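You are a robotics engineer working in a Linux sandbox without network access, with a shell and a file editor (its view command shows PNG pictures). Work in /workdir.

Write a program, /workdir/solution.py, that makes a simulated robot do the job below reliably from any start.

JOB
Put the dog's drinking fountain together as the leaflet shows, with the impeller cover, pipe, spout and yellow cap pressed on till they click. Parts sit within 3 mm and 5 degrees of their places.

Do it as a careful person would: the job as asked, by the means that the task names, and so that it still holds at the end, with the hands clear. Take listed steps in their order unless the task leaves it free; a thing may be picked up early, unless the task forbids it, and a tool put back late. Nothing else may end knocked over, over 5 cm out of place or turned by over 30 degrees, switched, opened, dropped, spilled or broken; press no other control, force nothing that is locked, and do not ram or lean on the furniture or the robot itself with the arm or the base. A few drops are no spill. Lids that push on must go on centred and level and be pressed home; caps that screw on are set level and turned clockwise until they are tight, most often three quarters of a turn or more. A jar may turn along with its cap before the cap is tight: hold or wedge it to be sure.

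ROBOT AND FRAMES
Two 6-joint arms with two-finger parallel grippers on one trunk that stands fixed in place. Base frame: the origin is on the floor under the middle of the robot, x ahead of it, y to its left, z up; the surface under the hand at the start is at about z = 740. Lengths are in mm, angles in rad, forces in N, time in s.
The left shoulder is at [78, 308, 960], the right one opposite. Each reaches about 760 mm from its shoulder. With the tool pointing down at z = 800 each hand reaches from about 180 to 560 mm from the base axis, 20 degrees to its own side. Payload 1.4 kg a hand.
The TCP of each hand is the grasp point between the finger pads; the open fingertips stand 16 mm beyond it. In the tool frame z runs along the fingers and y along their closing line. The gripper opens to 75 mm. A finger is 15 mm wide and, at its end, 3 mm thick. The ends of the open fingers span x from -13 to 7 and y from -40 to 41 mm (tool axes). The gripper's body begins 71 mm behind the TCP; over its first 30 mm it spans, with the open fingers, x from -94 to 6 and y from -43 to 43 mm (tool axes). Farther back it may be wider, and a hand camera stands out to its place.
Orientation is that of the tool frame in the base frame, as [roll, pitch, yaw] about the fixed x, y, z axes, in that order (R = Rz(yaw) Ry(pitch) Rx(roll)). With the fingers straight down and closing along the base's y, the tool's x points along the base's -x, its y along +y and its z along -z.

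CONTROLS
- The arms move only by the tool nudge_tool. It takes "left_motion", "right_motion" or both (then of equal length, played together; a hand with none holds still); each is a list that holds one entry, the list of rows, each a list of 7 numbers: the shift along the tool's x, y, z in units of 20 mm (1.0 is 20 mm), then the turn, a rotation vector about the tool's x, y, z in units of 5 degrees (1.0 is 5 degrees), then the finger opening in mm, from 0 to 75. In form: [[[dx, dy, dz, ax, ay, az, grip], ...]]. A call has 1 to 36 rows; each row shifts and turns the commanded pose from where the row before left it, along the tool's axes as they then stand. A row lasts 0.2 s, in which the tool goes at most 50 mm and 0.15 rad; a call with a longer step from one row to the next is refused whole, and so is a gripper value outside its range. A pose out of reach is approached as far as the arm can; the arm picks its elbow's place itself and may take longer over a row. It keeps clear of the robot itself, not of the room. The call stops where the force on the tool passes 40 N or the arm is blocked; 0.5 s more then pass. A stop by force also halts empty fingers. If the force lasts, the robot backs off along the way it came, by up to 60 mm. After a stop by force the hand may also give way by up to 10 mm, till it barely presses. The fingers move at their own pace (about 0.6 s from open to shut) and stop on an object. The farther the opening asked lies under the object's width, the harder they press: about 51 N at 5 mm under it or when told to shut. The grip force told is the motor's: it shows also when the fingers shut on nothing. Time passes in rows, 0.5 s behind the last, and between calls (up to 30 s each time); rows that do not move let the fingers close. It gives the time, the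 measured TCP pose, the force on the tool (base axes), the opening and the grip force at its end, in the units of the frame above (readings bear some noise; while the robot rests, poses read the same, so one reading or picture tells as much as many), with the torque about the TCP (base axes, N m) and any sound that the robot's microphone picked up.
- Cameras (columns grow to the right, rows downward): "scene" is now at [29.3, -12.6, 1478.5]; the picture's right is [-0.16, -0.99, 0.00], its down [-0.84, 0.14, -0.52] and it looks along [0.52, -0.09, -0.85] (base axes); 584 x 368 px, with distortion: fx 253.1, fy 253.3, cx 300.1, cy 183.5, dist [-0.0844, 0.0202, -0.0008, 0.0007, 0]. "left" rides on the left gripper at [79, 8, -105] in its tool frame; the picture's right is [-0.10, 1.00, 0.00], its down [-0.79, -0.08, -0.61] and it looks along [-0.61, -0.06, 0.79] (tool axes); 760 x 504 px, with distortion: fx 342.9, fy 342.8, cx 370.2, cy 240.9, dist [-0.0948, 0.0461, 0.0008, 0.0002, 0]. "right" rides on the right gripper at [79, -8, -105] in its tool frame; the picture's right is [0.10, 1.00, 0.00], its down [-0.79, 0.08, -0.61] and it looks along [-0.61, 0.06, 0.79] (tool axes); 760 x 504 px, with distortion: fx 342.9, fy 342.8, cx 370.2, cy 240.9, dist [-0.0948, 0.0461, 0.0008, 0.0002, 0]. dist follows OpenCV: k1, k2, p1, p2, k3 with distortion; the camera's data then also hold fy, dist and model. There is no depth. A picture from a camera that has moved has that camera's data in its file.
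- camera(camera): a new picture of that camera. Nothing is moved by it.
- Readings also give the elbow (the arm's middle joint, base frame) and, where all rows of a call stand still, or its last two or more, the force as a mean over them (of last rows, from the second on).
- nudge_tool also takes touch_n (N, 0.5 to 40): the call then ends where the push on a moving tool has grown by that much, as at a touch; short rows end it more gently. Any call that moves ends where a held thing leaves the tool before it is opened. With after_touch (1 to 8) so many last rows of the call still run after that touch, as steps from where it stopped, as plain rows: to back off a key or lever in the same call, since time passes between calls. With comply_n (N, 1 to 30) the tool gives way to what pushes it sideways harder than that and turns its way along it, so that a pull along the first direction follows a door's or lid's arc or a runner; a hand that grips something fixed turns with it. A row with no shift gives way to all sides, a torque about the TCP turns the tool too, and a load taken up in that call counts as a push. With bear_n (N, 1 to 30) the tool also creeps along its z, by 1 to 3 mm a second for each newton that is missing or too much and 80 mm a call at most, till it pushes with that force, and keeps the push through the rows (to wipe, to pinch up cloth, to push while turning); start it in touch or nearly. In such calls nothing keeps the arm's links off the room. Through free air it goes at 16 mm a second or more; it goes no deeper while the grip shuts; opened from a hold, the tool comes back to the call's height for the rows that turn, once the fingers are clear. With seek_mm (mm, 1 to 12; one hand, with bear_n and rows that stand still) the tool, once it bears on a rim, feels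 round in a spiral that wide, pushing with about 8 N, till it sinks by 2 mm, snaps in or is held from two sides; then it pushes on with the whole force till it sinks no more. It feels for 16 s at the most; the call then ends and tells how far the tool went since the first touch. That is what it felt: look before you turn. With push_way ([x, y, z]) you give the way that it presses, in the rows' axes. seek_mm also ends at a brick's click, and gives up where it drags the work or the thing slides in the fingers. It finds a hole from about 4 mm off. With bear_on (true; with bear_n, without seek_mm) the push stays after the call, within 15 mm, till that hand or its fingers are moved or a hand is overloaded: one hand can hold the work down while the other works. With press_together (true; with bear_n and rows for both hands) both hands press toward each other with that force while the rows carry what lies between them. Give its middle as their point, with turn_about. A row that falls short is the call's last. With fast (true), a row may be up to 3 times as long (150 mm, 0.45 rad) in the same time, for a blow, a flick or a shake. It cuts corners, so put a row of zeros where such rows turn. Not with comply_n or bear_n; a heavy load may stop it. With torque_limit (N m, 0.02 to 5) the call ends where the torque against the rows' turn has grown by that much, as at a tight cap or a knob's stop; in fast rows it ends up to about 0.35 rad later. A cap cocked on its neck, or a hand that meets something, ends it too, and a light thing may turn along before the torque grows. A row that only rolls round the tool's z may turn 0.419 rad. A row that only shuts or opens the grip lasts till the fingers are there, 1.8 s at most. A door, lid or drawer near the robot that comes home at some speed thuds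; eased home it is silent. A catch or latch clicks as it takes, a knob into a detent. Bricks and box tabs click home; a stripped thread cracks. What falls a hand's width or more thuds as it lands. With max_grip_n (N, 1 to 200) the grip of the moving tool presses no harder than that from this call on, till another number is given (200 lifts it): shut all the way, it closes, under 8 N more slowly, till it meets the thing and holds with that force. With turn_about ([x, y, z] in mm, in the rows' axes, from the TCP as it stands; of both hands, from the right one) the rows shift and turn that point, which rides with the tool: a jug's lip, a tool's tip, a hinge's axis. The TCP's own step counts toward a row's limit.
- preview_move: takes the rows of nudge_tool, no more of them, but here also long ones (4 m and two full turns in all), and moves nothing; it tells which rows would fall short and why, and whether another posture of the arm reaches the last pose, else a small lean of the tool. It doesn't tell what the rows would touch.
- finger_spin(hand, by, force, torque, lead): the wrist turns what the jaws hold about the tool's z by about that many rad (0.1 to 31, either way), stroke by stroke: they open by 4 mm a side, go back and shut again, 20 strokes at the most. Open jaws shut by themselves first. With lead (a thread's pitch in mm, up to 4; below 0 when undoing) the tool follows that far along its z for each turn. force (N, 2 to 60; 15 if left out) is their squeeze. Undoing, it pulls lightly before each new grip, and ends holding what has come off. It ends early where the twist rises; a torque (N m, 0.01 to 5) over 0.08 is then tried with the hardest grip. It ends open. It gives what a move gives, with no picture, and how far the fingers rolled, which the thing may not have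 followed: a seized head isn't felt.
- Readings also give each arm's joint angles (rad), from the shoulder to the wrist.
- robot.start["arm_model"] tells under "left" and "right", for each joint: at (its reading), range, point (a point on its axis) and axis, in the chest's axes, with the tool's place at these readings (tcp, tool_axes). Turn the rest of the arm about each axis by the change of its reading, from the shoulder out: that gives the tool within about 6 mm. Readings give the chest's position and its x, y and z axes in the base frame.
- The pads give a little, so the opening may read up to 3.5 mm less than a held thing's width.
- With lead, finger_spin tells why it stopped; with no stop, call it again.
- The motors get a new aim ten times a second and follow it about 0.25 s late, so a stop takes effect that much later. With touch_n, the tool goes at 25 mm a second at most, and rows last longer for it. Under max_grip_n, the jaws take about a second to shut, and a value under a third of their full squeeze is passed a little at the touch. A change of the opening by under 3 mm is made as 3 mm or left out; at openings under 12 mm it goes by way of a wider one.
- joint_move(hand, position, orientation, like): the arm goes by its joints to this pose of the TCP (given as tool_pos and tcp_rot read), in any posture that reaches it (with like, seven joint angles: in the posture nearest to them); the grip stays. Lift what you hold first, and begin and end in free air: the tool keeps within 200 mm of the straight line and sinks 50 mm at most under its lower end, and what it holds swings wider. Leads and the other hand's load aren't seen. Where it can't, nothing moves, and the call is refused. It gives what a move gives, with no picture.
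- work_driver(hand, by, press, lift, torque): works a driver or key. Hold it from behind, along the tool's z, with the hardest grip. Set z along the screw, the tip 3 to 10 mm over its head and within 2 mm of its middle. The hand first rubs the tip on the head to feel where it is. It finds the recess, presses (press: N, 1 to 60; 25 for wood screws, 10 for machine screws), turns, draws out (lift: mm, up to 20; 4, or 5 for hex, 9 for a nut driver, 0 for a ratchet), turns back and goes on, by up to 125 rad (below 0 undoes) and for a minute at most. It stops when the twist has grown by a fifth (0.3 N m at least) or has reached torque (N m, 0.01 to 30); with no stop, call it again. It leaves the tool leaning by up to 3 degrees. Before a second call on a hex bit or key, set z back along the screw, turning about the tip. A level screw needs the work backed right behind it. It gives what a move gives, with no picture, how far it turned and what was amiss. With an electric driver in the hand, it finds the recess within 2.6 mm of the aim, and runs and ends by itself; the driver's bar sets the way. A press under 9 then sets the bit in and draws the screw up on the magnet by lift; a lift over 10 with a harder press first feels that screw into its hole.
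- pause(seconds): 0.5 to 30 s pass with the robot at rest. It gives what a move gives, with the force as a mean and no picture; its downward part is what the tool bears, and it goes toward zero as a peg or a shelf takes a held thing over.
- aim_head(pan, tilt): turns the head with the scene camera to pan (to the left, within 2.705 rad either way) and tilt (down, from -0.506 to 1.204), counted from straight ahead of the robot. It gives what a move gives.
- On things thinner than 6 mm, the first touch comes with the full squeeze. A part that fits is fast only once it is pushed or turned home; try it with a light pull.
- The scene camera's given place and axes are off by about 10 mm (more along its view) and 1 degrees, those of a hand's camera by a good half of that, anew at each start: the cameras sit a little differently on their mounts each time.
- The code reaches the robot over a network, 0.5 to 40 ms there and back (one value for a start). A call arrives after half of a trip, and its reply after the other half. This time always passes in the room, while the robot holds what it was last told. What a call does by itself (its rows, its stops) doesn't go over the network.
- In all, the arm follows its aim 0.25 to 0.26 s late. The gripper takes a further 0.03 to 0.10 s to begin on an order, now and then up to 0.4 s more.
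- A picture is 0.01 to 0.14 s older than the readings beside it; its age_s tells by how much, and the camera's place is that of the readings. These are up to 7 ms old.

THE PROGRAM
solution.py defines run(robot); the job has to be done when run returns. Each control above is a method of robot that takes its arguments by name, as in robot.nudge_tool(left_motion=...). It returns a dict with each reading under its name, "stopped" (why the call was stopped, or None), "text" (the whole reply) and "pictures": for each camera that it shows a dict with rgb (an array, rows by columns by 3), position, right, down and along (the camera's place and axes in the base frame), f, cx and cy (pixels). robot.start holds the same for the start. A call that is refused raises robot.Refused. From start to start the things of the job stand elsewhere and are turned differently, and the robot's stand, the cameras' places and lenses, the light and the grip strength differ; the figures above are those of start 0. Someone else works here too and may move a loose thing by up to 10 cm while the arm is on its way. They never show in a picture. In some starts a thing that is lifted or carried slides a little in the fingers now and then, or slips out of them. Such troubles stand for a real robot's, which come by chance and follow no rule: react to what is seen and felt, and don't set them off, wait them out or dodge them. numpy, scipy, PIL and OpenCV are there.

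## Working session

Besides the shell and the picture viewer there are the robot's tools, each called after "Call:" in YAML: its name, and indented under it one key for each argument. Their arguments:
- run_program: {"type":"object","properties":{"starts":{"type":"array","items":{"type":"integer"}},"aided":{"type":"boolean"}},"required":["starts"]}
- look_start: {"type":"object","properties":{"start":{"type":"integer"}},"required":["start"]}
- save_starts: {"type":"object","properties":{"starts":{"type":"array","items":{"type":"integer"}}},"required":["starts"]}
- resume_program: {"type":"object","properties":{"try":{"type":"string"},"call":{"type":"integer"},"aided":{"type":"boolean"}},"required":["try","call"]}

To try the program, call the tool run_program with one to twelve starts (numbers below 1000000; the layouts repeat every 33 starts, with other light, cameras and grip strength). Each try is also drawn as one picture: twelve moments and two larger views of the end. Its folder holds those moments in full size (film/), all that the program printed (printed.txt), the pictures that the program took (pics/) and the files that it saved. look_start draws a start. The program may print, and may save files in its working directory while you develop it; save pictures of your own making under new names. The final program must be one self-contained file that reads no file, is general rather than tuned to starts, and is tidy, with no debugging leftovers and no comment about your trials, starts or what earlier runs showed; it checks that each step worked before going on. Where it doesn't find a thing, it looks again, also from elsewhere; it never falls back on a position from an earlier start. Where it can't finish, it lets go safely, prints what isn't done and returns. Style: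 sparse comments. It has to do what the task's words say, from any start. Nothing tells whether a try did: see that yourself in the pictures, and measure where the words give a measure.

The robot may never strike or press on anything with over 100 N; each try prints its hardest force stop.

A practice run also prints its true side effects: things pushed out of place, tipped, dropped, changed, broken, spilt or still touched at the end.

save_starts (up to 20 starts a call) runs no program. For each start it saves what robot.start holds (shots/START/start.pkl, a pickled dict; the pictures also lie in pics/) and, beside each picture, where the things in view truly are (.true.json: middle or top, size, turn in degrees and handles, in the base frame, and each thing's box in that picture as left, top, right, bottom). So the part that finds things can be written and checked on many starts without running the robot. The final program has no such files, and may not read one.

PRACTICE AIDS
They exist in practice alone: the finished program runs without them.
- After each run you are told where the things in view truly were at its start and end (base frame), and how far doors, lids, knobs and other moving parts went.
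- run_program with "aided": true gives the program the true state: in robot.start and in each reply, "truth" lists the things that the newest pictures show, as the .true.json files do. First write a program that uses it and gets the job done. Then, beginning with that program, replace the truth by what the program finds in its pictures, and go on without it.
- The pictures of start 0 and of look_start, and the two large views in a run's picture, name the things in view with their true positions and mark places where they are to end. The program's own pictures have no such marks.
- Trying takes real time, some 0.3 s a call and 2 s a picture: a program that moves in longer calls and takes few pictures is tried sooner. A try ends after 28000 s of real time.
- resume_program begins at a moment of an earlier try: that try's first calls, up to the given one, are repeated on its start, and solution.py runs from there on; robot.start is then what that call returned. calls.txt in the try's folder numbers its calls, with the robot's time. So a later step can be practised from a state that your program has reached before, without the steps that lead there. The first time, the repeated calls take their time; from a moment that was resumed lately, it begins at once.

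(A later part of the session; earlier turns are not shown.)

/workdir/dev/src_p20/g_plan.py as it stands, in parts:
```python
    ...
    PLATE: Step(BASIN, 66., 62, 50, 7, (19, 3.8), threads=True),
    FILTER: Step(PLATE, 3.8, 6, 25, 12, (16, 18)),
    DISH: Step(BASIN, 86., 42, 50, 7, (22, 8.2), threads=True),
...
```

```bash
cd /workdir && sed -i 's/FILTER: Step(PLATE, 3.8, 6, 25, 12, (16, 18))/FILTER: Step(PLATE, 3.8, 6, 25, 17, (16, 18))/' src/g_plan.py && grep -n "FILTER: Step" src/g_plan.py && cp -r src dev/src_p21 && cat src/a_geo.py src/d_arm.py src/e_world.py
```

```text
24:    FILTER: Step(PLATE, 3.8, 6, 25, 17, (16, 18)),
"""Puts the dog's drinking fountain together."""
from collections import Counter
from contextlib import suppress
from functools import lru_cache
from itertools import islice

import cv2
import numpy as np
from scipy import ndimage
from scipy.linalg import block_diag
from scipy.spatial.transform import Rotation

HANDS = ('left', 'right')
DEG = np.pi / 180
UP = np.array([0., 0., 1.])
DOWN = np.diag([-1., 1., -1.])


# ---------------------------------------------------------------- frames

def rod(v):
    return cv2.Rodrigues(np.asarray(v, float))[0]


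def rotvec(R):
    return Rotation.from_matrix(R).as_rotvec()


def norm(v):
    return np.linalg.norm(v, axis=-1)


def unit(v):
    return v / (norm(v)[..., None] + 1e-12)


def skew(v):
    return np.cross(np.eye(3), v)


def frame(R=np.eye(3), p=(0, 0, 0)):
    T = np.eye(4)
    T[:3, :3], T[:3, 3] = R, p
    return T


def shift(*p):
    return frame(p=p)


def turn(axis, angle):
    return frame(rod(np.eye(3)[axis] * angle))


def inv(T):
    return frame(T[:3, :3].T, -T[:3, :3].T @ T[:3, 3])


def app(T, X):
    return X @ T[:3, :3].T + T[:3, 3]


def nudged(T, x):
    """T shifted by x[:3] and turned about its own origin by x[3:], in the outer axes."""
    return frame(rod(x[3:]) @ T[:3, :3], T[:3, 3] + x[:3])


def between(A, B):
    return np.r_[B[:3, 3] - A[:3, 3], rotvec(B[:3, :3] @ A[:3, :3].T)]


def lever(d):
    """Carries a small motion over to a point that lies d away."""
    A = np.eye(6)
    A[:3, 3:] = -skew(d)
    return A


def tilt(T):
    return np.arccos(np.clip(T[2, 2], -1, 1))


def aligned(T, axis=UP):
    """T turned the shortest way till its z lies along axis."""
    c = np.cross(T[:3, 2], axis)
    if norm(c) < 1e-9:
        c = T[:3, 0] * 1e-9
    return frame(rod(c / norm(c) * np.arctan2(norm(c), T[:3, 2] @ axis)) @ T[:3, :3], T[:3, 3])


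def pointing(p, heading, lean):
    """Tool pose with the fingers down, leaning forward along the heading."""
    return shift(*p) @ turn(2, heading) @ turn(1, -lean) @ frame(DOWN)


class Chain:
    """Kinematics of one arm: a yaw joint, three pitch joints and a two-joint wrist."""
    JOINTS = [0, 1, 3, 4, 5, 6]

    def __init__(self, start, hand):
        m = start['arm_model'][hand]
        self.limits = np.array(m['range'])[self.JOINTS]
        self.axes = np.array(m['axis'])[self.JOINTS]
        self.points = np.array(m['point'])[self.JOINTS] + start['chest position']
        self.home = frame(Rotation.from_matrix(np.array(m['tool_axes']).T).as_matrix(),
                          np.add(m['tcp'], start['chest position']))
        self.home, self.axes, self.points = self.links(-np.array(m['at'])[self.JOINTS])
        self.axes, self.home[:3, :3] = np.rint(self.axes), np.rint(self.home[:3, :3])
        self.points[1:, 1] = self.points[0, 1]
        self.points[4] = self.points[5] = self.points[5, 0], self.points[0, 1], self.points[5, 2]
        self.base = self.points[0, :2]

    def links(self, q):
        T, axes, points = np.eye(4), [], []
        for a, p, angle in zip(self.axes, self.points, q):
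            axes.append(T[:3, :3] @ a)
            points.append(app(T, p))
            R = rod(unit(a) * angle)
            T = T @ frame(R, p - R @ p)
        return T @ self.home, np.array(axes), np.array(points)

    def fk(self, q):
        return self.links(q)[0]

    def jacobian(self, q):
        T, axes, points = self.links(q)
        return np.vstack([np.cross(axes, T[:3, 3] - points).T, axes.T])

    def ik(self, T, offsets=0.):
        """Joint angles for one pose or a stack of them, and the room (rad) to the nearest limit."""
        P, side = self.points, self.axes[0, 2]
        R = T[..., :3, :3]
        w = T[..., :3, 3] + R @ app(inv(self.home), P[5]) - [*self.base, P[1, 2]]
        yaw = np.arctan2(w[..., 1], w[..., 0])
        ahead = np.cos(yaw)[..., None] * R[..., 0, :] + np.sin(yaw)[..., None] * R[..., 1, :]
        across = np.cos(yaw) * R[..., 1, 2] - np.sin(yaw) * R[..., 0, 2]
        pitch = np.arctan2(ahead[..., 2], R[..., 2, 2]) % (2 * np.pi)
        pin = np.cos(pitch)[..., None] * ahead - np.sin(pitch)[..., None] * R[..., 2, :]
        upper, fore, palm = (complex(*(P[j] - P[i])[[2, 0]]) for i, j in ((1, 2), (2, 3), (3, 5)))
        goal = w[..., 2] + 1j * (np.hypot(w[..., 0], w[..., 1]) - P[1, 0] + P[0, 0]) - palm * np.exp(1j * pitch)
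        c = (abs(goal) ** 2 - abs(upper) ** 2 - abs(fore) ** 2) / (2 * abs(upper * fore))
        bend = np.arccos(np.clip(c, -1, 1))
        elbow = bend - np.angle(fore / upper)
        shoulder = np.angle(goal / (upper + fore * np.exp(1j * elbow)))
        q = np.stack([side * yaw, shoulder, elbow, pitch - shoulder - elbow, np.arccos(np.clip(side * across, -1, 1)),
                      np.arctan2(-side * pin[..., 1], pin[..., 0])], -1) - offsets
        room = np.minimum(q - self.limits[:, 0], self.limits[:, 1] - q).min(-1)
        return q, np.min([room, np.where(c < 1, bend / 2, 1 - c) - 0.15, (self.body_gap(T) - 6) / 200], 0)

    def body_gap(self, T):
        """How far the gripper and its camera stay from the shelf that the arms stand on, and from the arm's foot."""
        palm, camera = (T[..., :3, :3] @ p + T[..., :3, 3] - self.points[1] for p in ([-35, 0, -53], [86, 0, -121]))
        shelf = [np.hypot((p[..., 0] - 61).clip(0), p[..., 2] + 126) - r for p, r in ((palm, 92), (camera, 42))]
        return np.min([*shelf, norm(camera + [20, 0, 6]) - 79], 0)


# ---------------------------------------------------------------- arms

class Trouble(Exception):
    """A step did not work."""


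class Arm:
    """Moves one arm through joint angles, leading each joint by the lag it has shown."""
    GIVE = np.array([1., 2., .6, .6, 2., 1.])
    STIFFNESS = np.array([80., 80., 80., 16., 11., 10.]) * 1000

    def __init__(self, link, hand):
        self.link, self.hand = link, hand
        self.chain = Chain(link.robot.start, hand)
        self.aim, self.synced = self.q, False
        self.grip = 75.
        self.sag = np.zeros(6)
        self.friction = np.array([.003, .007, .005, .006, .004, .004])

    def read(self, name):
        return np.array(self.link.reading[f'{self.hand}_{name}'], float)

    @property
    def pose(self):
        return frame(Rotation.from_euler('xyz', self.read('tcp_rot')).as_matrix(), self.read('tool_pos'))

    @property
    def q(self):
        return self.chain.ik(self.pose)[0]

    @property
    def width(self):
        return float(self.read('width'))

    def split(self, a, b, step):
        """Joint angles from a to b, so close together that the tool goes at most a step between them."""
        n = int(abs(b - a).max() * 200 / step) + 1
        while True:
            aims = np.linspace(a, b, n + 1)
            poses = [self.chain.fk(q) for q in aims]
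            d = np.array([between(A, B) for A, B in zip(poses, poses[1:])])
            longest = max(norm(d[:, :3]).max(), norm(d[:, 3:]).max() * 330)
            if longest <= step:
                return list(aims[1:])
            n = int(n * longest / step) + 1

    def send(self, aims, step, **options):
        aims = [q for a, b in zip([self.aim, *aims], aims) for q in self.split(a, b, step)]
        for i in range(0, len(aims), 36):
            poses = [self.chain.fk(q) for q in (self.aim, *aims[i:i + 36])]
            steps = [inv(a) @ b for a, b in zip(poses, poses[1:])]
            rows = [[*map(float, s[:3, 3] / 20), *map(float, rotvec(s[:3, :3]) / (5 * DEG)), self.grip] for s in steps]
            reply = self.link.call('nudge_tool', **{self.hand + '_motion': [rows]}, **options)
            self.aim = aims[i:i + 36][-1]
            if reply['stopped'] or 'out of reach' in reply['text']:
                self.aim, self.synced = self.q + self.sag, False
                raise Trouble(reply['stopped'] or 'it is out of reach')

    def sync(self):
        """Makes the commanded pose known, which it isn't at first and after a stop."""
        T = self.chain.fk(self.aim)
        with suppress(Trouble):
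            self.link.call('joint_move', hand=self.hand, position=T[:3, 3].tolist(),
                           orientation=Rotation.from_matrix(T[:3, :3]).as_euler('xyz').tolist(),
                           like=self.read('joint angles').tolist())
            self.synced = True

    def lag(self, travel):
        return self.sag + np.clip(self.GIVE * travel, -self.friction, self.friction)

    def move(self, path, step=36., free=True):
        aims, travel, swing = [], 0, np.ptp([self.q, *path], axis=0)
        for a, b in zip([self.q, *path], path):
            travel = b - a + np.where(travel * (b - a) > 0, travel, 0)
            aims.append(b + self.lag(travel))
        self.send(aims, step)
        if swing[2] > .4:  # after a wide swing of the elbow the hand takes a moment to settle
            self.link.call('pause', seconds=.5)
        if free:
            self.learn(travel + self.q - path[-1])

    def learn(self, travel):
        """Takes in by how much a move through free air fell short."""
        q = self.q
        miss = self.aim - q - self.lag(travel)
        self.learn_stops(q, miss)
        if abs(miss).max() > (.08 if self.synced else .15):
            self.aim = q + self.sag
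            self.sync()
            raise Trouble('the arm was held up')
        if self.synced:
            sense = np.sign(travel) * (abs(self.GIVE * travel) > self.friction)
            self.friction = np.clip(self.friction + .08 * sense * np.clip(miss, -.01, .01), .001, .025)
            self.sag = np.clip(self.sag + .45 * miss, -.06, .06)
            self.synced = abs(miss).max() < .04
        else:
            self.aim = self.aim - .8 * miss

    def learn_stops(self, q, miss):
        """A joint that stays behind near the end of its range has met its stop there."""
        stuck = (miss[:, None] * [-1, 1] > .045) & (abs(q[:, None] - self.chain.limits) < .2)
        self.chain.limits = np.where(stuck, q[:, None], self.chain.limits)

    def push(self, q, force):
        """Leans the aim so that the tool, held at q, pushes with this force."""
        self.send([q + self.sag + force @ self.chain.jacobian(q)[:3] / self.STIFFNESS], 9)

    def relax(self):
        self.send([self.q + self.sag], 20)

    def fingers(self, width, force=50):
        self.grip = float(np.clip(width, 0, 75))
        with suppress(Trouble):
            return self.send([self.aim], 1, max_grip_n=force)
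        self.send([self.aim], 1, max_grip_n=force)


class Link:
    """The robot and its latest readings."""

    def __init__(self, robot):
        self.robot, self.reading, self.snaps = robot, robot.start, 0

    def call(self, control, **arguments):
        try:
            reply = getattr(self.robot, control)(**arguments)
        except self.robot.Refused as refusal:
            raise Trouble(str(refusal)) from None
        self.snaps += sum(str(reply.get('heard')).count(sound) for sound in ('snap', 'click'))
        if control != 'camera':
            self.reading = reply
        return reply

    def picture(self, hand):
        return self.call('camera', camera=hand)['pictures'][hand]


# ---------------------------------------------------------------- where things are

TABLE = 740.


def doubt(T, sideways, along, lean, spin=.001, pivot=None):
    """Covariance of a pose, by spreads across and along its z; the turns are about the pivot."""
    R = block_diag(T[:3, :3], T[:3, :3])
    A = lever(T[:3, 3] - pivot) @ R if pivot is not None else R
    return A @ np.diag([sideways, sideways, along, lean, lean, spin]) ** 2 @ A.T


class Tracker:
    """One Kalman filter over the errors of the arms, the cameras and the things."""

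    def __init__(self):
        self.P, self.nodes = np.zeros((0, 0)), []

    def add(self, node, prior):
        node.slot = slice(len(self.P), len(self.P) + len(prior))
        self.P = block_diag(self.P, prior)
        self.nodes.append(node)

    def fade(self, slot, keep, fresh):
        self.P[slot] *= keep
        self.P[:, slot] *= keep
        self.P[slot, slot] += fresh

    def update(self, H, information, pull):
        PH = self.P @ H.T
        K = PH @ np.linalg.inv(np.eye(len(H)) + information @ H @ PH)
        self.P -= K @ information @ PH.T
        self.P = (self.P + self.P.T) / 2
        for node in self.nodes:
            node.correct(K[node.slot] @ pull)


class Tool:
    """Where a hand truly is: its readings, corrected by joint offsets, a shift and a drifting rest."""
    OFFSETS = np.array([.45, .4, .4, 2, 1.5, 2.4]) * DEG
    DRIFT = np.array([.8, .8, .8, .33 * DEG, .33 * DEG, .17 * DEG])

    def __init__(self, tracker, chain, q):
        self.tracker, self.chain, self.q = tracker, chain, q
        self.rest = chain.ik(pointing([400, chain.base[1], TABLE + 60], 0, 0))[0]
        self.x = np.zeros(15)
        tracker.add(self, np.diag(np.r_[self.OFFSETS, 2, 2, 4, self.DRIFT]) ** 2)
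        self.correct(0)

    def correct(self, dx):
        self.x += dx
        offsets = self.x[:6]
        self.extra = self.x[9:].copy()
        self.extra[:3] += self.x[6:9] + (self.chain.fk(self.rest) - self.chain.fk(self.rest + offsets))[:3, 3]
        self.T = self.truly(self.q)
        self.G = np.hstack([self.chain.jacobian(self.q + offsets), np.eye(6, 3), np.eye(6)])
        self.G[:3, :6] -= self.chain.jacobian(self.rest + offsets)[:3]

    def truly(self, q):
        return nudged(self.chain.fk(q + self.x[:6]), self.extra)

    def moved(self, q):
        d = between(self.chain.fk(self.q), self.chain.fk(q))
        keep = np.exp(-(norm(d[:3]) + 200 * norm(d[3:]) + 2) / 300)
        self.tracker.fade(slice(self.slot.stop - 6, self.slot.stop), keep, (1 - keep ** 2) * np.diag(self.DRIFT) ** 2)
        self.q = q
        self.x[9:] *= keep
        self.correct(0)

    def sensitivity(self):
        G = np.zeros((6, len(self.tracker.P)))
        G[:, self.slot] = self.G
        return G

    def joints(self, T):
        """Readings at which the hand truly stands at T (one or many), and the room left in the joints."""
        T = T.copy()
        T[..., :3, :3] = rod(-self.extra[3:]) @ T[..., :3, :3]
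        T[..., :3, 3] -= self.extra[:3]
        return self.chain.ik(T, self.x[:6])


class Body:
    """A thing or a camera, placed in the room or on a parent. The seventh error is that of its apparent size."""

    def __init__(self, tracker, shape=None):
        self.tracker, self.shape = tracker, shape
        self.parent, self.local, self.size = None, None, 0.
        self.seen, self.missed = 0., 0
        self.carried = self.home = False
        self.tried = Counter()
        tracker.add(self, np.diag([0] * 6 + [.002 + .1 / shape.reach if shape else 0]) ** 2)
        self.place = slice(self.slot.start, self.slot.stop - 1)

    @property
    def T(self):
        return self.parent.T @ self.local if self.parent else self.local

    @property
    def centre(self):
        return app(self.T, self.shape.middle)

    @property
    def seated(self):
        return isinstance(self.parent, Body)

    def axes(self):
        R = self.parent.T[:3, :3] if self.parent else np.eye(3)
        return block_diag(R, R)

    def put(self, T, prior, parent=None):
        self.parent, self.local, self.missed = parent, inv(parent.T) @ T if parent else T, 0
        self.loosen(prior, 0.)

    def loosen(self, prior, keep=1.):
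        self.tracker.fade(self.place, keep, self.axes().T @ prior @ self.axes())

    def correct(self, dx):
        self.size += dx[6]
        if self.local is not None:
            self.local = nudged(self.local, dx[:6])

    def sensitivity(self):
        G = np.zeros((6, len(self.tracker.P)))
        G[:, self.place] = self.axes()
        return G + lever(self.T[:3, 3] - self.parent.T[:3, 3]) @ self.parent.sensitivity() if self.parent else G

    def against(self, other):
        """How the errors move this body as seen from the other."""
        return self.sensitivity() - lever(self.T[:3, 3] - other.T[:3, 3]) @ other.sensitivity()

    def covariance(self, other):
        H = self.against(other)
        return H @ self.tracker.P @ H.T

    def tie(self, T, spread):
        """Takes in that the body's parent holds it at T."""
        information = np.linalg.inv(spread)
        self.tracker.update(self.against(self.parent), information, information @ between(self.T, T))
        self.home = True

    def apparent(self, camera):
        """The pose in which it should appear to the camera, and how that depends on the errors."""
        H, ray = self.against(camera), self.centre - camera.T[:3, 3]
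        H[:3, self.slot.stop - 1] = ray
        return shift(*self.size * ray) @ self.T, H

    def absorb(self, fit, camera, loose):
        """Takes a fit in. If it is too far from what was expected, the body has moved by about loose."""
        guess, H = self.apparent(camera)
        L = lever(guess[:3, 3] - self.centre)
        along = np.outer(fit.ray, fit.ray)
        floor = L @ block_diag((.05 + .0007 * fit.range) ** 2 * np.eye(3) + (.003 * fit.range) ** 2 * along,
                               (.003 + .15 / self.shape.reach) ** 2 * np.eye(3)) @ L.T
        soften = np.linalg.inv(np.eye(6) + fit.information @ floor)
        information = soften @ fit.information
        pull = soften @ (fit.pull + fit.information @ between(guess, fit.T))
        S = H @ self.tracker.P @ H.T
        move = S @ np.linalg.solve(np.eye(6) + information @ S, pull)
        surprise = move @ np.linalg.solve(S + 1e-3 * floor, move)
        if surprise > 16:
            self.loosen(loose * min(surprise / 60, 1))
        self.tracker.update(H, information, pull)
        self.seen, self.missed = fit.score, 0
        return surprise
```

```bash
cd /workdir && cat src/f_scene.py
```

```text
class Shot:
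    """A hand camera's picture with the readings beside it."""

    def __init__(self, hand, picture, q, width):
        self.hand, self.picture, self.q, self.width = hand, picture, q, width


class Scene:
    """What is known of the table, and the ways to learn it from pictures."""
    CELL = 4.
    CORNER = np.array([200., -760.])
    GRID = CORNER + CELL * np.indices((140, 350)).transpose(1, 2, 0)

    def __init__(self, arms, pictures):
        self.tracker = Tracker()
        self.tools, self.cameras, self.white = {}, {}, {}
        for hand, arm in arms.items():
            view = View(pictures[hand])
            view.T = inv(arm.pose) @ view.T
            fit = Fit(view, Fingers(arm.width), np.eye(4), doubt(np.eye(4), 5, 5, .01, .01, view.T[:3, 3]))
            tool = self.tools[hand] = Tool(self.tracker, arm.chain, arm.q)
            T = tool.T @ inv(fit.T) @ view.T
            self.cameras[hand] = Body(self.tracker)
            self.cameras[hand].put(T, doubt(T, .3, .6, .005, .003, tool.T[:3, 3]), tool)
        self.basin, self.boards = Body(self.tracker, BASIN), []
        self.parts = [Body(self.tracker, shape) for shape in
                      (MOTOR, IMPELLER, COVER, RING, PIPE, PLATE, FILTER, FILTER, DISH, SPOUT, CAP)]
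        self.firm = self.leaflet = None

    def bodies(self):
        return [body for body in (self.basin, *self.boards, *self.parts) if body.local is not None]

    def floor(self, xy):
        z = np.full(np.shape(xy)[:-1], TABLE)
        for board in self.boards:
            z[(abs((xy - board.T[:2, 3]) @ board.T[:2, :2]) < BOARD.half).all(-1)] = TABLE + BOARD.height
        if self.basin.local is not None:
            decks = [8.] + [DECKS[part.shape] for part in self.parts if part.seated and part.shape in DECKS]
            z[norm(xy - self.basin.T[:2, 3]) < BASIN.radius] = TABLE + max(decks)
        return z

    def in_basin(self, part):
        return norm(part.centre[:2] - self.basin.T[:2, 3]) < BASIN.radius

    def view(self, shot):
        view, tool = View(shot.picture, self.white[shot.hand]), self.tools[shot.hand]
        tool.moved(shot.q)
        view.T, view.hand, view.width = self.cameras[shot.hand].T, shot.hand, shot.width
        view.cover(app(tool.T, hand_blocks(shot.width)[:-2]), 3)
        return view

    def fit(self, view, body, T, prior):
        in_front, shapes = None, [body.shape]
        if body.parent is self.tools[view.hand]:
            back = inv(body.parent.T)
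            if body.shape.soft:
                shapes = [Squashed(body.shape, inv(back @ T), min((view.width + pad) / (2 * body.shape.radius), 1))
                          for pad in (0, 1.2, 2.4)]

            def in_front(X):
                X = app(back, X)
                return (X[:, 0] > 7) | (abs(X[:, 1]) < view.width / 2 - 1.5)
        others = [other for other in self.bodies() if other is not body and other.shape is not BOARD]
        by_colour = .25 if body.parent and body.shape in (MOTOR, IMPELLER, COVER, PIPE) else .6
        fits = [Fit(view, shape, T, prior, others, in_front, by_colour) for shape in shapes]
        return max(fits, key=lambda fit: fit.score)

    def looseness(self, body):
        """How a body moves when it moves unnoticed."""
        if body.shape in (BASIN, BOARD):
            return doubt(body.T, 4, .05, .001, .02 * (body.shape is BOARD) + .001)
        spin = .05 if body.shape is PLATE else .001
        if body.home:
            return doubt(body.T, .3, .3, .003, spin)
        if body.seated:
            return doubt(body.T, 1, 3, .03, spin)
        if body.parent:
            return doubt(body.T, 1.5, 4, .08, spin, body.parent.T[:3, 3])
        return doubt(body.T, 4, 1.5, .06, spin)

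    def observe(self, view, bodies=None):
        """Fits the bodies that the view should show, and counts it against those that it doesn't."""
        camera = self.cameras[view.hand]
        for body in self.bodies() if bodies is None else bodies:
            view.T = camera.T
            if not view.faces(body.centre, body.shape.reach):
                continue
            T, loose = body.apparent(camera)[0], self.looseness(body)
            prior = body.covariance(camera) + doubt(T, .4, .4, .3 / body.shape.reach)
            fit = self.fit(view, body, T, prior + .02 * loose)
            if fit.count < 16 or fit.share < .2:
                continue
            if fit.score < .8 * max(body.seen, .5):
                fit = max(fit, self.fit(view, body, T, prior + loose), key=lambda f: f.score - .05 * (f is not fit))
            if fit.score > body.shape.likely or fit.support > .5 and fit.range < 200:
                body.absorb(fit, camera, loose)
            elif fit.share > .5 or body is self.basin and fit.count > 80:
                body.missed += 1
        view.T = camera.T

    def recapture(self, part, view, *falls):
        """Looks for a held or seated part that may have slid or tipped; a ring may hang on what it should go over."""
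        middle, camera = shift(*part.shape.middle), self.cameras[view.hand]
        may_hang = part.seated and part.shape is RING
        leans = [(0, 0), (.22, 0), (.45, 0)] + [(.42, 5), (.63, 11)] * may_hang
        turns = [(a, b, aside) for b, aside in leans for a in np.arange(8 if b else 1) * np.pi / 4]
        best = part.shape.sure - .18 * may_hang if part.missed else part.seen + .04, None
        for z in (0, -9, 9, *falls):
            for a, b, aside in turns:
                tipped = middle @ turn(2, a) @ shift(aside, 0, 0) @ turn(1, b) @ turn(2, -a) @ inv(middle)
                T = shift(0, 0, z) @ part.apparent(camera)[0] @ tipped
                fit = self.fit(view, part, T, doubt(T, 2.5, 3.5, .07, pivot=app(T, part.shape.middle)))
                if fit.score - .1 * b > best[0] and fit.share > .3:
                    best = fit.score - .1 * b, fit.T
        if best[1] is not None:
            part.put(best[1], doubt(best[1], 2, 3, .05), part.parent)
            self.observe(view, [part])

    def paint(self, shots, colours, z):
        """Maps over the table of how much these colours show at height z."""
        X = np.dstack([self.GRID, np.full(self.GRID.shape[:2], z)])
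        total, count = 0, .3
        for shot in shots:
            view = self.view(shot)
            if 'sky' not in colours:
                view.cover(app(self.basin.T, BASIN.drum())[None], 1)
            i, shown = view.index(view.project(X))[0], view.shows(X)
            weight = shown * (400 / norm(X - view.T[:3, 3])) ** 2
            total = total + weight * np.array([view.maps[CHANNEL[colour]].ravel()[i] / 255 for colour in colours])
            count = count + weight
        return total / count

    def balance(self, shots):
        """Takes each camera's white from the bright part of the table."""
        X = np.dstack([self.GRID, np.full(self.GRID.shape[:2], TABLE)])[30:110:2, 60:-60:2].reshape(-1, 3)
        for hand in HANDS:
            views = [View(shot.picture) for shot in shots if shot.hand == hand]
            rgb = np.vstack([view.image.reshape(-1, 3)[view.index(view.project(X[view.shows(X)]))[0]]
                             for view in views])
            low, high = np.percentile(rgb.min(1), [65, 92])
            self.white[hand] = np.median(rgb[(rgb.min(1) >= low) & (rgb.min(1) <= high)], 0)

    def find_basin(self, shots):
        sky = ndimage.gaussian_filter(self.paint(shots, ['sky'], TABLE + 50)[0], 45 / self.CELL)
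        T = BASIN.resting(self.GRID[np.unravel_index(sky.argmax(), sky.shape)], TABLE)
        self.basin.put(T, doubt(T, 25, .05, .001))
        self.basin.seen = 0.
        for shot in sorted(shots, key=lambda shot: -Outline(self.view(shot), BASIN, T).count):
            self.observe(self.view(shot), [self.basin])
        return self.basin.seen > BASIN.likely

    def follow_basin(self, view):
        """Searches round about for a basin that is not where it was."""
        T = self.basin.T
        fits = [self.fit(view, self.basin, shift(x, y, 0) @ T, doubt(T, 20, .5, .003))
                for x in range(-90, 91, 45) for y in range(-90, 91, 45)]
        fit = max(fits, key=lambda fit: fit.score * (fit.count > 60))
        if fit.score > BASIN.sure and fit.count > 60:
            self.basin.put(BASIN.resting(fit.T[:2, 3], TABLE, T[:3, :3]), doubt(T, 4, .05, .001))
            self.observe(view)

    def find_boards(self, shots):
        wood, bare = self.paint(shots, ['wood', 'table'], TABLE + BOARD.height / 2)
        around, yaws, scores = self.CELL * (np.indices((101, 101)).T - 50)[..., ::-1], np.arange(-90, 90, 3) * DEG, []
        for yaw in yaws:
            out = (abs(around @ turn(2, yaw)[:2, :2]) - BOARD.half).max(-1)
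            kernel = np.clip(-out / 4, -1, 1) * np.where(abs(out) < 20, 1, .2 * (out < 0))
            scores.append(cv2.filter2D(wood, -1, kernel / kernel.clip(0).sum(), borderType=cv2.BORDER_CONSTANT))
        scores = np.array(scores)
        while scores.max() > .3:
            k, i, j = np.unravel_index(scores.argmax(), scores.shape)
            scores[:, norm(self.GRID - self.GRID[i, j]) < 240] = 0
            T = shift(*self.GRID[i, j], TABLE) @ turn(2, yaws[k])
            self.boards.append(Body(self.tracker, BOARD))
            self.boards[-1].put(T, doubt(T, 4, .05, .001, .03))
        covered = (self.floor(self.GRID) > TABLE) | (norm(self.GRID - self.basin.T[:2, 3]) < 125)
        labels = ndimage.label(ndimage.binary_erosion((bare > .6) | ndimage.binary_dilation(covered, iterations=4),
                                                      iterations=9))[0]
        self.firm = np.isin(labels, labels[covered & (labels > 0)]) & (self.GRID[..., 0] < self.basin.T[0, 3] + 60)
        for shot in shots:
            self.observe(self.view(shot))

    def find_leaflet(self, shots):
        start = shift(*self.basin.T[:3, 3])
        behind = start @ shift(170, 0, 0)
        views = sorted(map(self.view, shots), key=lambda view: -Outline(view, LEAFLET, behind).count)[:3]
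        best = .3
        for x in range(110, 270, 40):
            for y in range(-120, 121, 60):
                T, scores = start @ shift(x, y, 0), []
                for view, spread in zip(views, (22, 5, 5)):
                    fit = Fit(view, LEAFLET, T, doubt(T, spread, 1, .01, .04), [self.basin])
                    T = fit.T
                    scores.append(fit.score)
                    if fit.score < .7 * best:
                        break
                if sum(scores) / 3 > best:
                    best, self.leaflet = sum(scores) / 3, aligned(shift(0, 0, TABLE - T[2, 3]) @ T)

    def sweep(self, view, shape, R, wanted):
        """How well the view shows the shape, turned by R, resting on each half cell that is wanted."""
        scores = np.zeros([2 * n for n in wanted.shape], np.float32)
        offsets = self.CELL / 2 * np.indices((20, 20)).reshape(2, -1).T
        colours = list({channel for channel in shape.lathes[0].paint if channel})
        for i, j in np.argwhere(wanted.reshape(-1, 10, wanted.shape[1] // 10, 10).any((1, 3))) * 10:
            xy = self.GRID[i, j] + offsets
            places, middle = np.c_[xy, self.floor(xy)], np.r_[xy.mean(0), TABLE + 5]
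            pixels = view.index(view.project(places + shape.middle))[0][view.shows(places + shape.middle)]
            if norm(middle - view.T[:3, 3]) > 680 or not len(pixels) or \
                    min(view.maps[channel].ravel()[pixels].max() for channel in colours) < 90:
                continue
            line = Outline(view, shape, shape.resting(middle[:2], middle[2], R), in_front=lambda X: True)
            if line.share > .5:
                keep = np.random.default_rng(0).permutation(len(line.X))[:90]
                edges, paint = line.match(view.project(np.float32(line.X[keep] + (places - middle)[:, None])), keep)
                scores[2 * i:2 * i + 20, 2 * j:2 * j + 20] = (edges * (.15 + paint)).reshape(20, 20)
        return ndimage.maximum_filter(scores, 5)

    def attitudes(self, shape, odd):
        """Turns in which the shape may rest on a level surface: upright, or else the odd ones."""
        if not odd:
            return [np.eye(3)]
        lying = [(turn(2, yaw) @ turn(1, shape.lying))[:3, :3] for yaw in np.arange(12) * np.pi / 6]
        return lying * (shape not in (PLATE, DISH)) + [DOWN] * (shape not in (PIPE, RING))

    def guesses(self, shape, xy, odd):
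        """Poses with covariances that a part near xy may have, also where it rides on a board's edge."""
        found, spin = [], .2 if shape is PLATE else .001
        for R in self.attitudes(shape, odd):
            lying = abs(R[2, 2]) < .5
            for yaw in np.arange(6) * np.pi / 6 if shape is PLATE else [0]:
                T = shape.resting(xy, self.floor(xy), R @ turn(2, yaw)[:3, :3])
                along, lean = (3, .17) if lying else (1.5, min(.04, 1 / shape.radius))
                found.append((T, doubt(T, 3, along, lean, spin, app(T, shape.middle))))
                for board in self.boards * (not lying):
                    local = (xy - board.T[:2, 3]) @ board.T[:2, :2]
                    out = abs(local) - BOARD.half
                    if -7 < out.max() < shape.radius - 3:
                        way = unit(board.T[:3, :2] @ (np.sign(local) * np.clip(out - out.max() + 6, 0, 6)))
                        angle = np.arcsin(min(BOARD.height / (shape.radius + max(out.max(), 2)), .6))
                        T = shape.resting(xy, TABLE, rod(np.cross(UP, way) * angle) @ T[:3, :3])
                        found.append((T, doubt(T, 3, 2, angle / 3, spin, app(T, shape.middle))))
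        return found

    def judge(self, part, xy, views, odd):
        """The best of those poses by the views that show the place best: score, pose, covariance."""
        X = np.r_[xy, TABLE + 15] + 15 * np.vstack([np.eye(3), -np.eye(3)])
        hidden = [BASIN.hides(app(inv(self.basin.T), view.T[:3, 3]), app(inv(self.basin.T), X), 1) for view in views]
        quality = [(view.shows(X) & ~h).mean() ** 2 / norm(X[0] - view.T[:3, 3]) for view, h in zip(views, hidden)]
        views = [views[i] for i in np.argsort(quality)[::-1][:3] if quality[i] > .45 * max(quality)]
        usual = [Outline(view, part.shape, part.shape.resting(xy, self.floor(xy))).total for view in views]
        best = 0, None, None
        for T, prior in self.guesses(part.shape, xy, odd):
            scores, spread = [], prior
            for view, total in zip(views, usual):
                fit = self.fit(view, part, T, spread)
                richness = min(((fit.total + 3) / (total + 3)) ** .7, 1.1)
                scores.append(fit.score * richness * min(fit.share / .5, 1) - .004 * fit.surprise - .04 * odd)
                if np.mean(scores) < .75 * best[0]:
                    break
                if fit.score:
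                    T = fit.T
                    spread = np.linalg.inv(np.linalg.inv(spread) + fit.information / 6) + doubt(T, 1.5, 1.5, .01)
            if scores and np.mean(scores) > best[0]:
                best = np.mean(scores), T, prior
        return best

    def settle(self, part, view, least=0.):
        """Decides by a near view how a loose part rests, searching round about if it has moved; tells if it is seen."""
        xy, tracked = part.centre[:2], 0 if part.missed else part.seen
        if tracked and self.in_basin(part):
            return True
        score, T, prior = max((self.judge(part, xy, [view], odd) for odd in (False, True)), key=lambda found: found[0])
        if max(score, tracked) < part.shape.sure:
            if not self.find(part, [view], norm(self.GRID - xy) < 150, max(least, tracked)):
                return tracked > 0
        elif part.missed or score > (tracked + .02 if tilt(part.T) < 40 * DEG else .6 * tracked) \
                and T[:3, 2] @ part.T[:3, 2] < np.cos(8 * DEG if tilt(part.T) < 40 * DEG else 30 * DEG):
            part.put(T, prior)
        else:
            return True
        self.observe(view, [part])
        return True

    def free(self, part):
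        """Cells in which no other thing stands; the basin counts as open once the part has been carried."""
        cells = np.ones(self.GRID.shape[:2], bool)
        if self.leaflet is not None:
            local = (self.GRID - self.leaflet[:2, 3]) @ self.leaflet[:2, :2]
            cells = (local[..., 0] < 0) | (abs(local[..., 1]) > 215 + local[..., 0])
        for other in self.bodies():
            if other is not part and other.shape is not BOARD and other.parent is None:
                distance = norm(self.GRID - other.centre[:2])
                cells &= (distance > other.shape.radius + .4 * part.shape.radius) | \
                    (other is self.basin and part.carried) & (distance < 88 - .4 * part.shape.radius)
        return cells

    def find(self, part, views, wanted, least=0.):
        """Searches these views for a loose part among the wanted cells."""
        wanted, least, best = wanted & self.free(part), max(least, part.shape.likely), (0, None, None)
        fine = wanted.repeat(2, 0).repeat(2, 1)
        for odd in (False, True):
            turns = self.attitudes(part.shape, odd)[::-2]
            scores = np.max([np.sort([self.sweep(view, part.shape, R, wanted) for view in views], 0)[-3:].mean(0)
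                             for R in turns], 0)
            scores = ndimage.gaussian_filter(scores, 1) * fine
            top = scores.max()
            for _ in range(4):
                i, j = np.unravel_index(scores.argmax(), scores.shape)
                if scores[i, j] <= .7 * top:
                    break
                xy = self.CORNER + self.CELL / 2 * np.array([i, j])
                for trial in (False, True):
                    score, T, prior = self.judge(part, xy, views, trial)
                    score += .3 * (scores[i, j] - top)
                    best = max(best, (score, T, prior), key=lambda found: found[0])
                    if score > part.shape.sure + .1:
                        break
                scores[max(i - 10, 0):i + 11, max(j - 10, 0):j + 11] = 0
            if best[0] > part.shape.sure:
                break
        if best[0] > least:
            part.put(*best[1:])
            part.seen = best[0]
        return best[0] > least

    def near_boards(self, margin):
        out = [(abs((self.GRID - board.T[:2, 3]) @ board.T[:2, :2]) - BOARD.half).max(-1) for board in self.boards]
        return np.min(out, 0) < margin if len(out) == 2 else np.ones(self.GRID.shape[:2], bool)

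    def survey(self, shots, parts, margin):
        views = [self.view(shot) for shot in shots]
        order = (RING, SPOUT, CAP, FILTER, DISH, PLATE, MOTOR, COVER, IMPELLER, PIPE)
        for part in sorted(parts, key=lambda part: order.index(part.shape)):
            self.find(part, views, self.near_boards(margin / 2 if part.shape is PIPE else margin))
        doubtful = [part for part in parts if part.local is None or part.seen < part.shape.sure]
        for shot in shots:
            self.observe(self.view(shot))
        return doubtful
```

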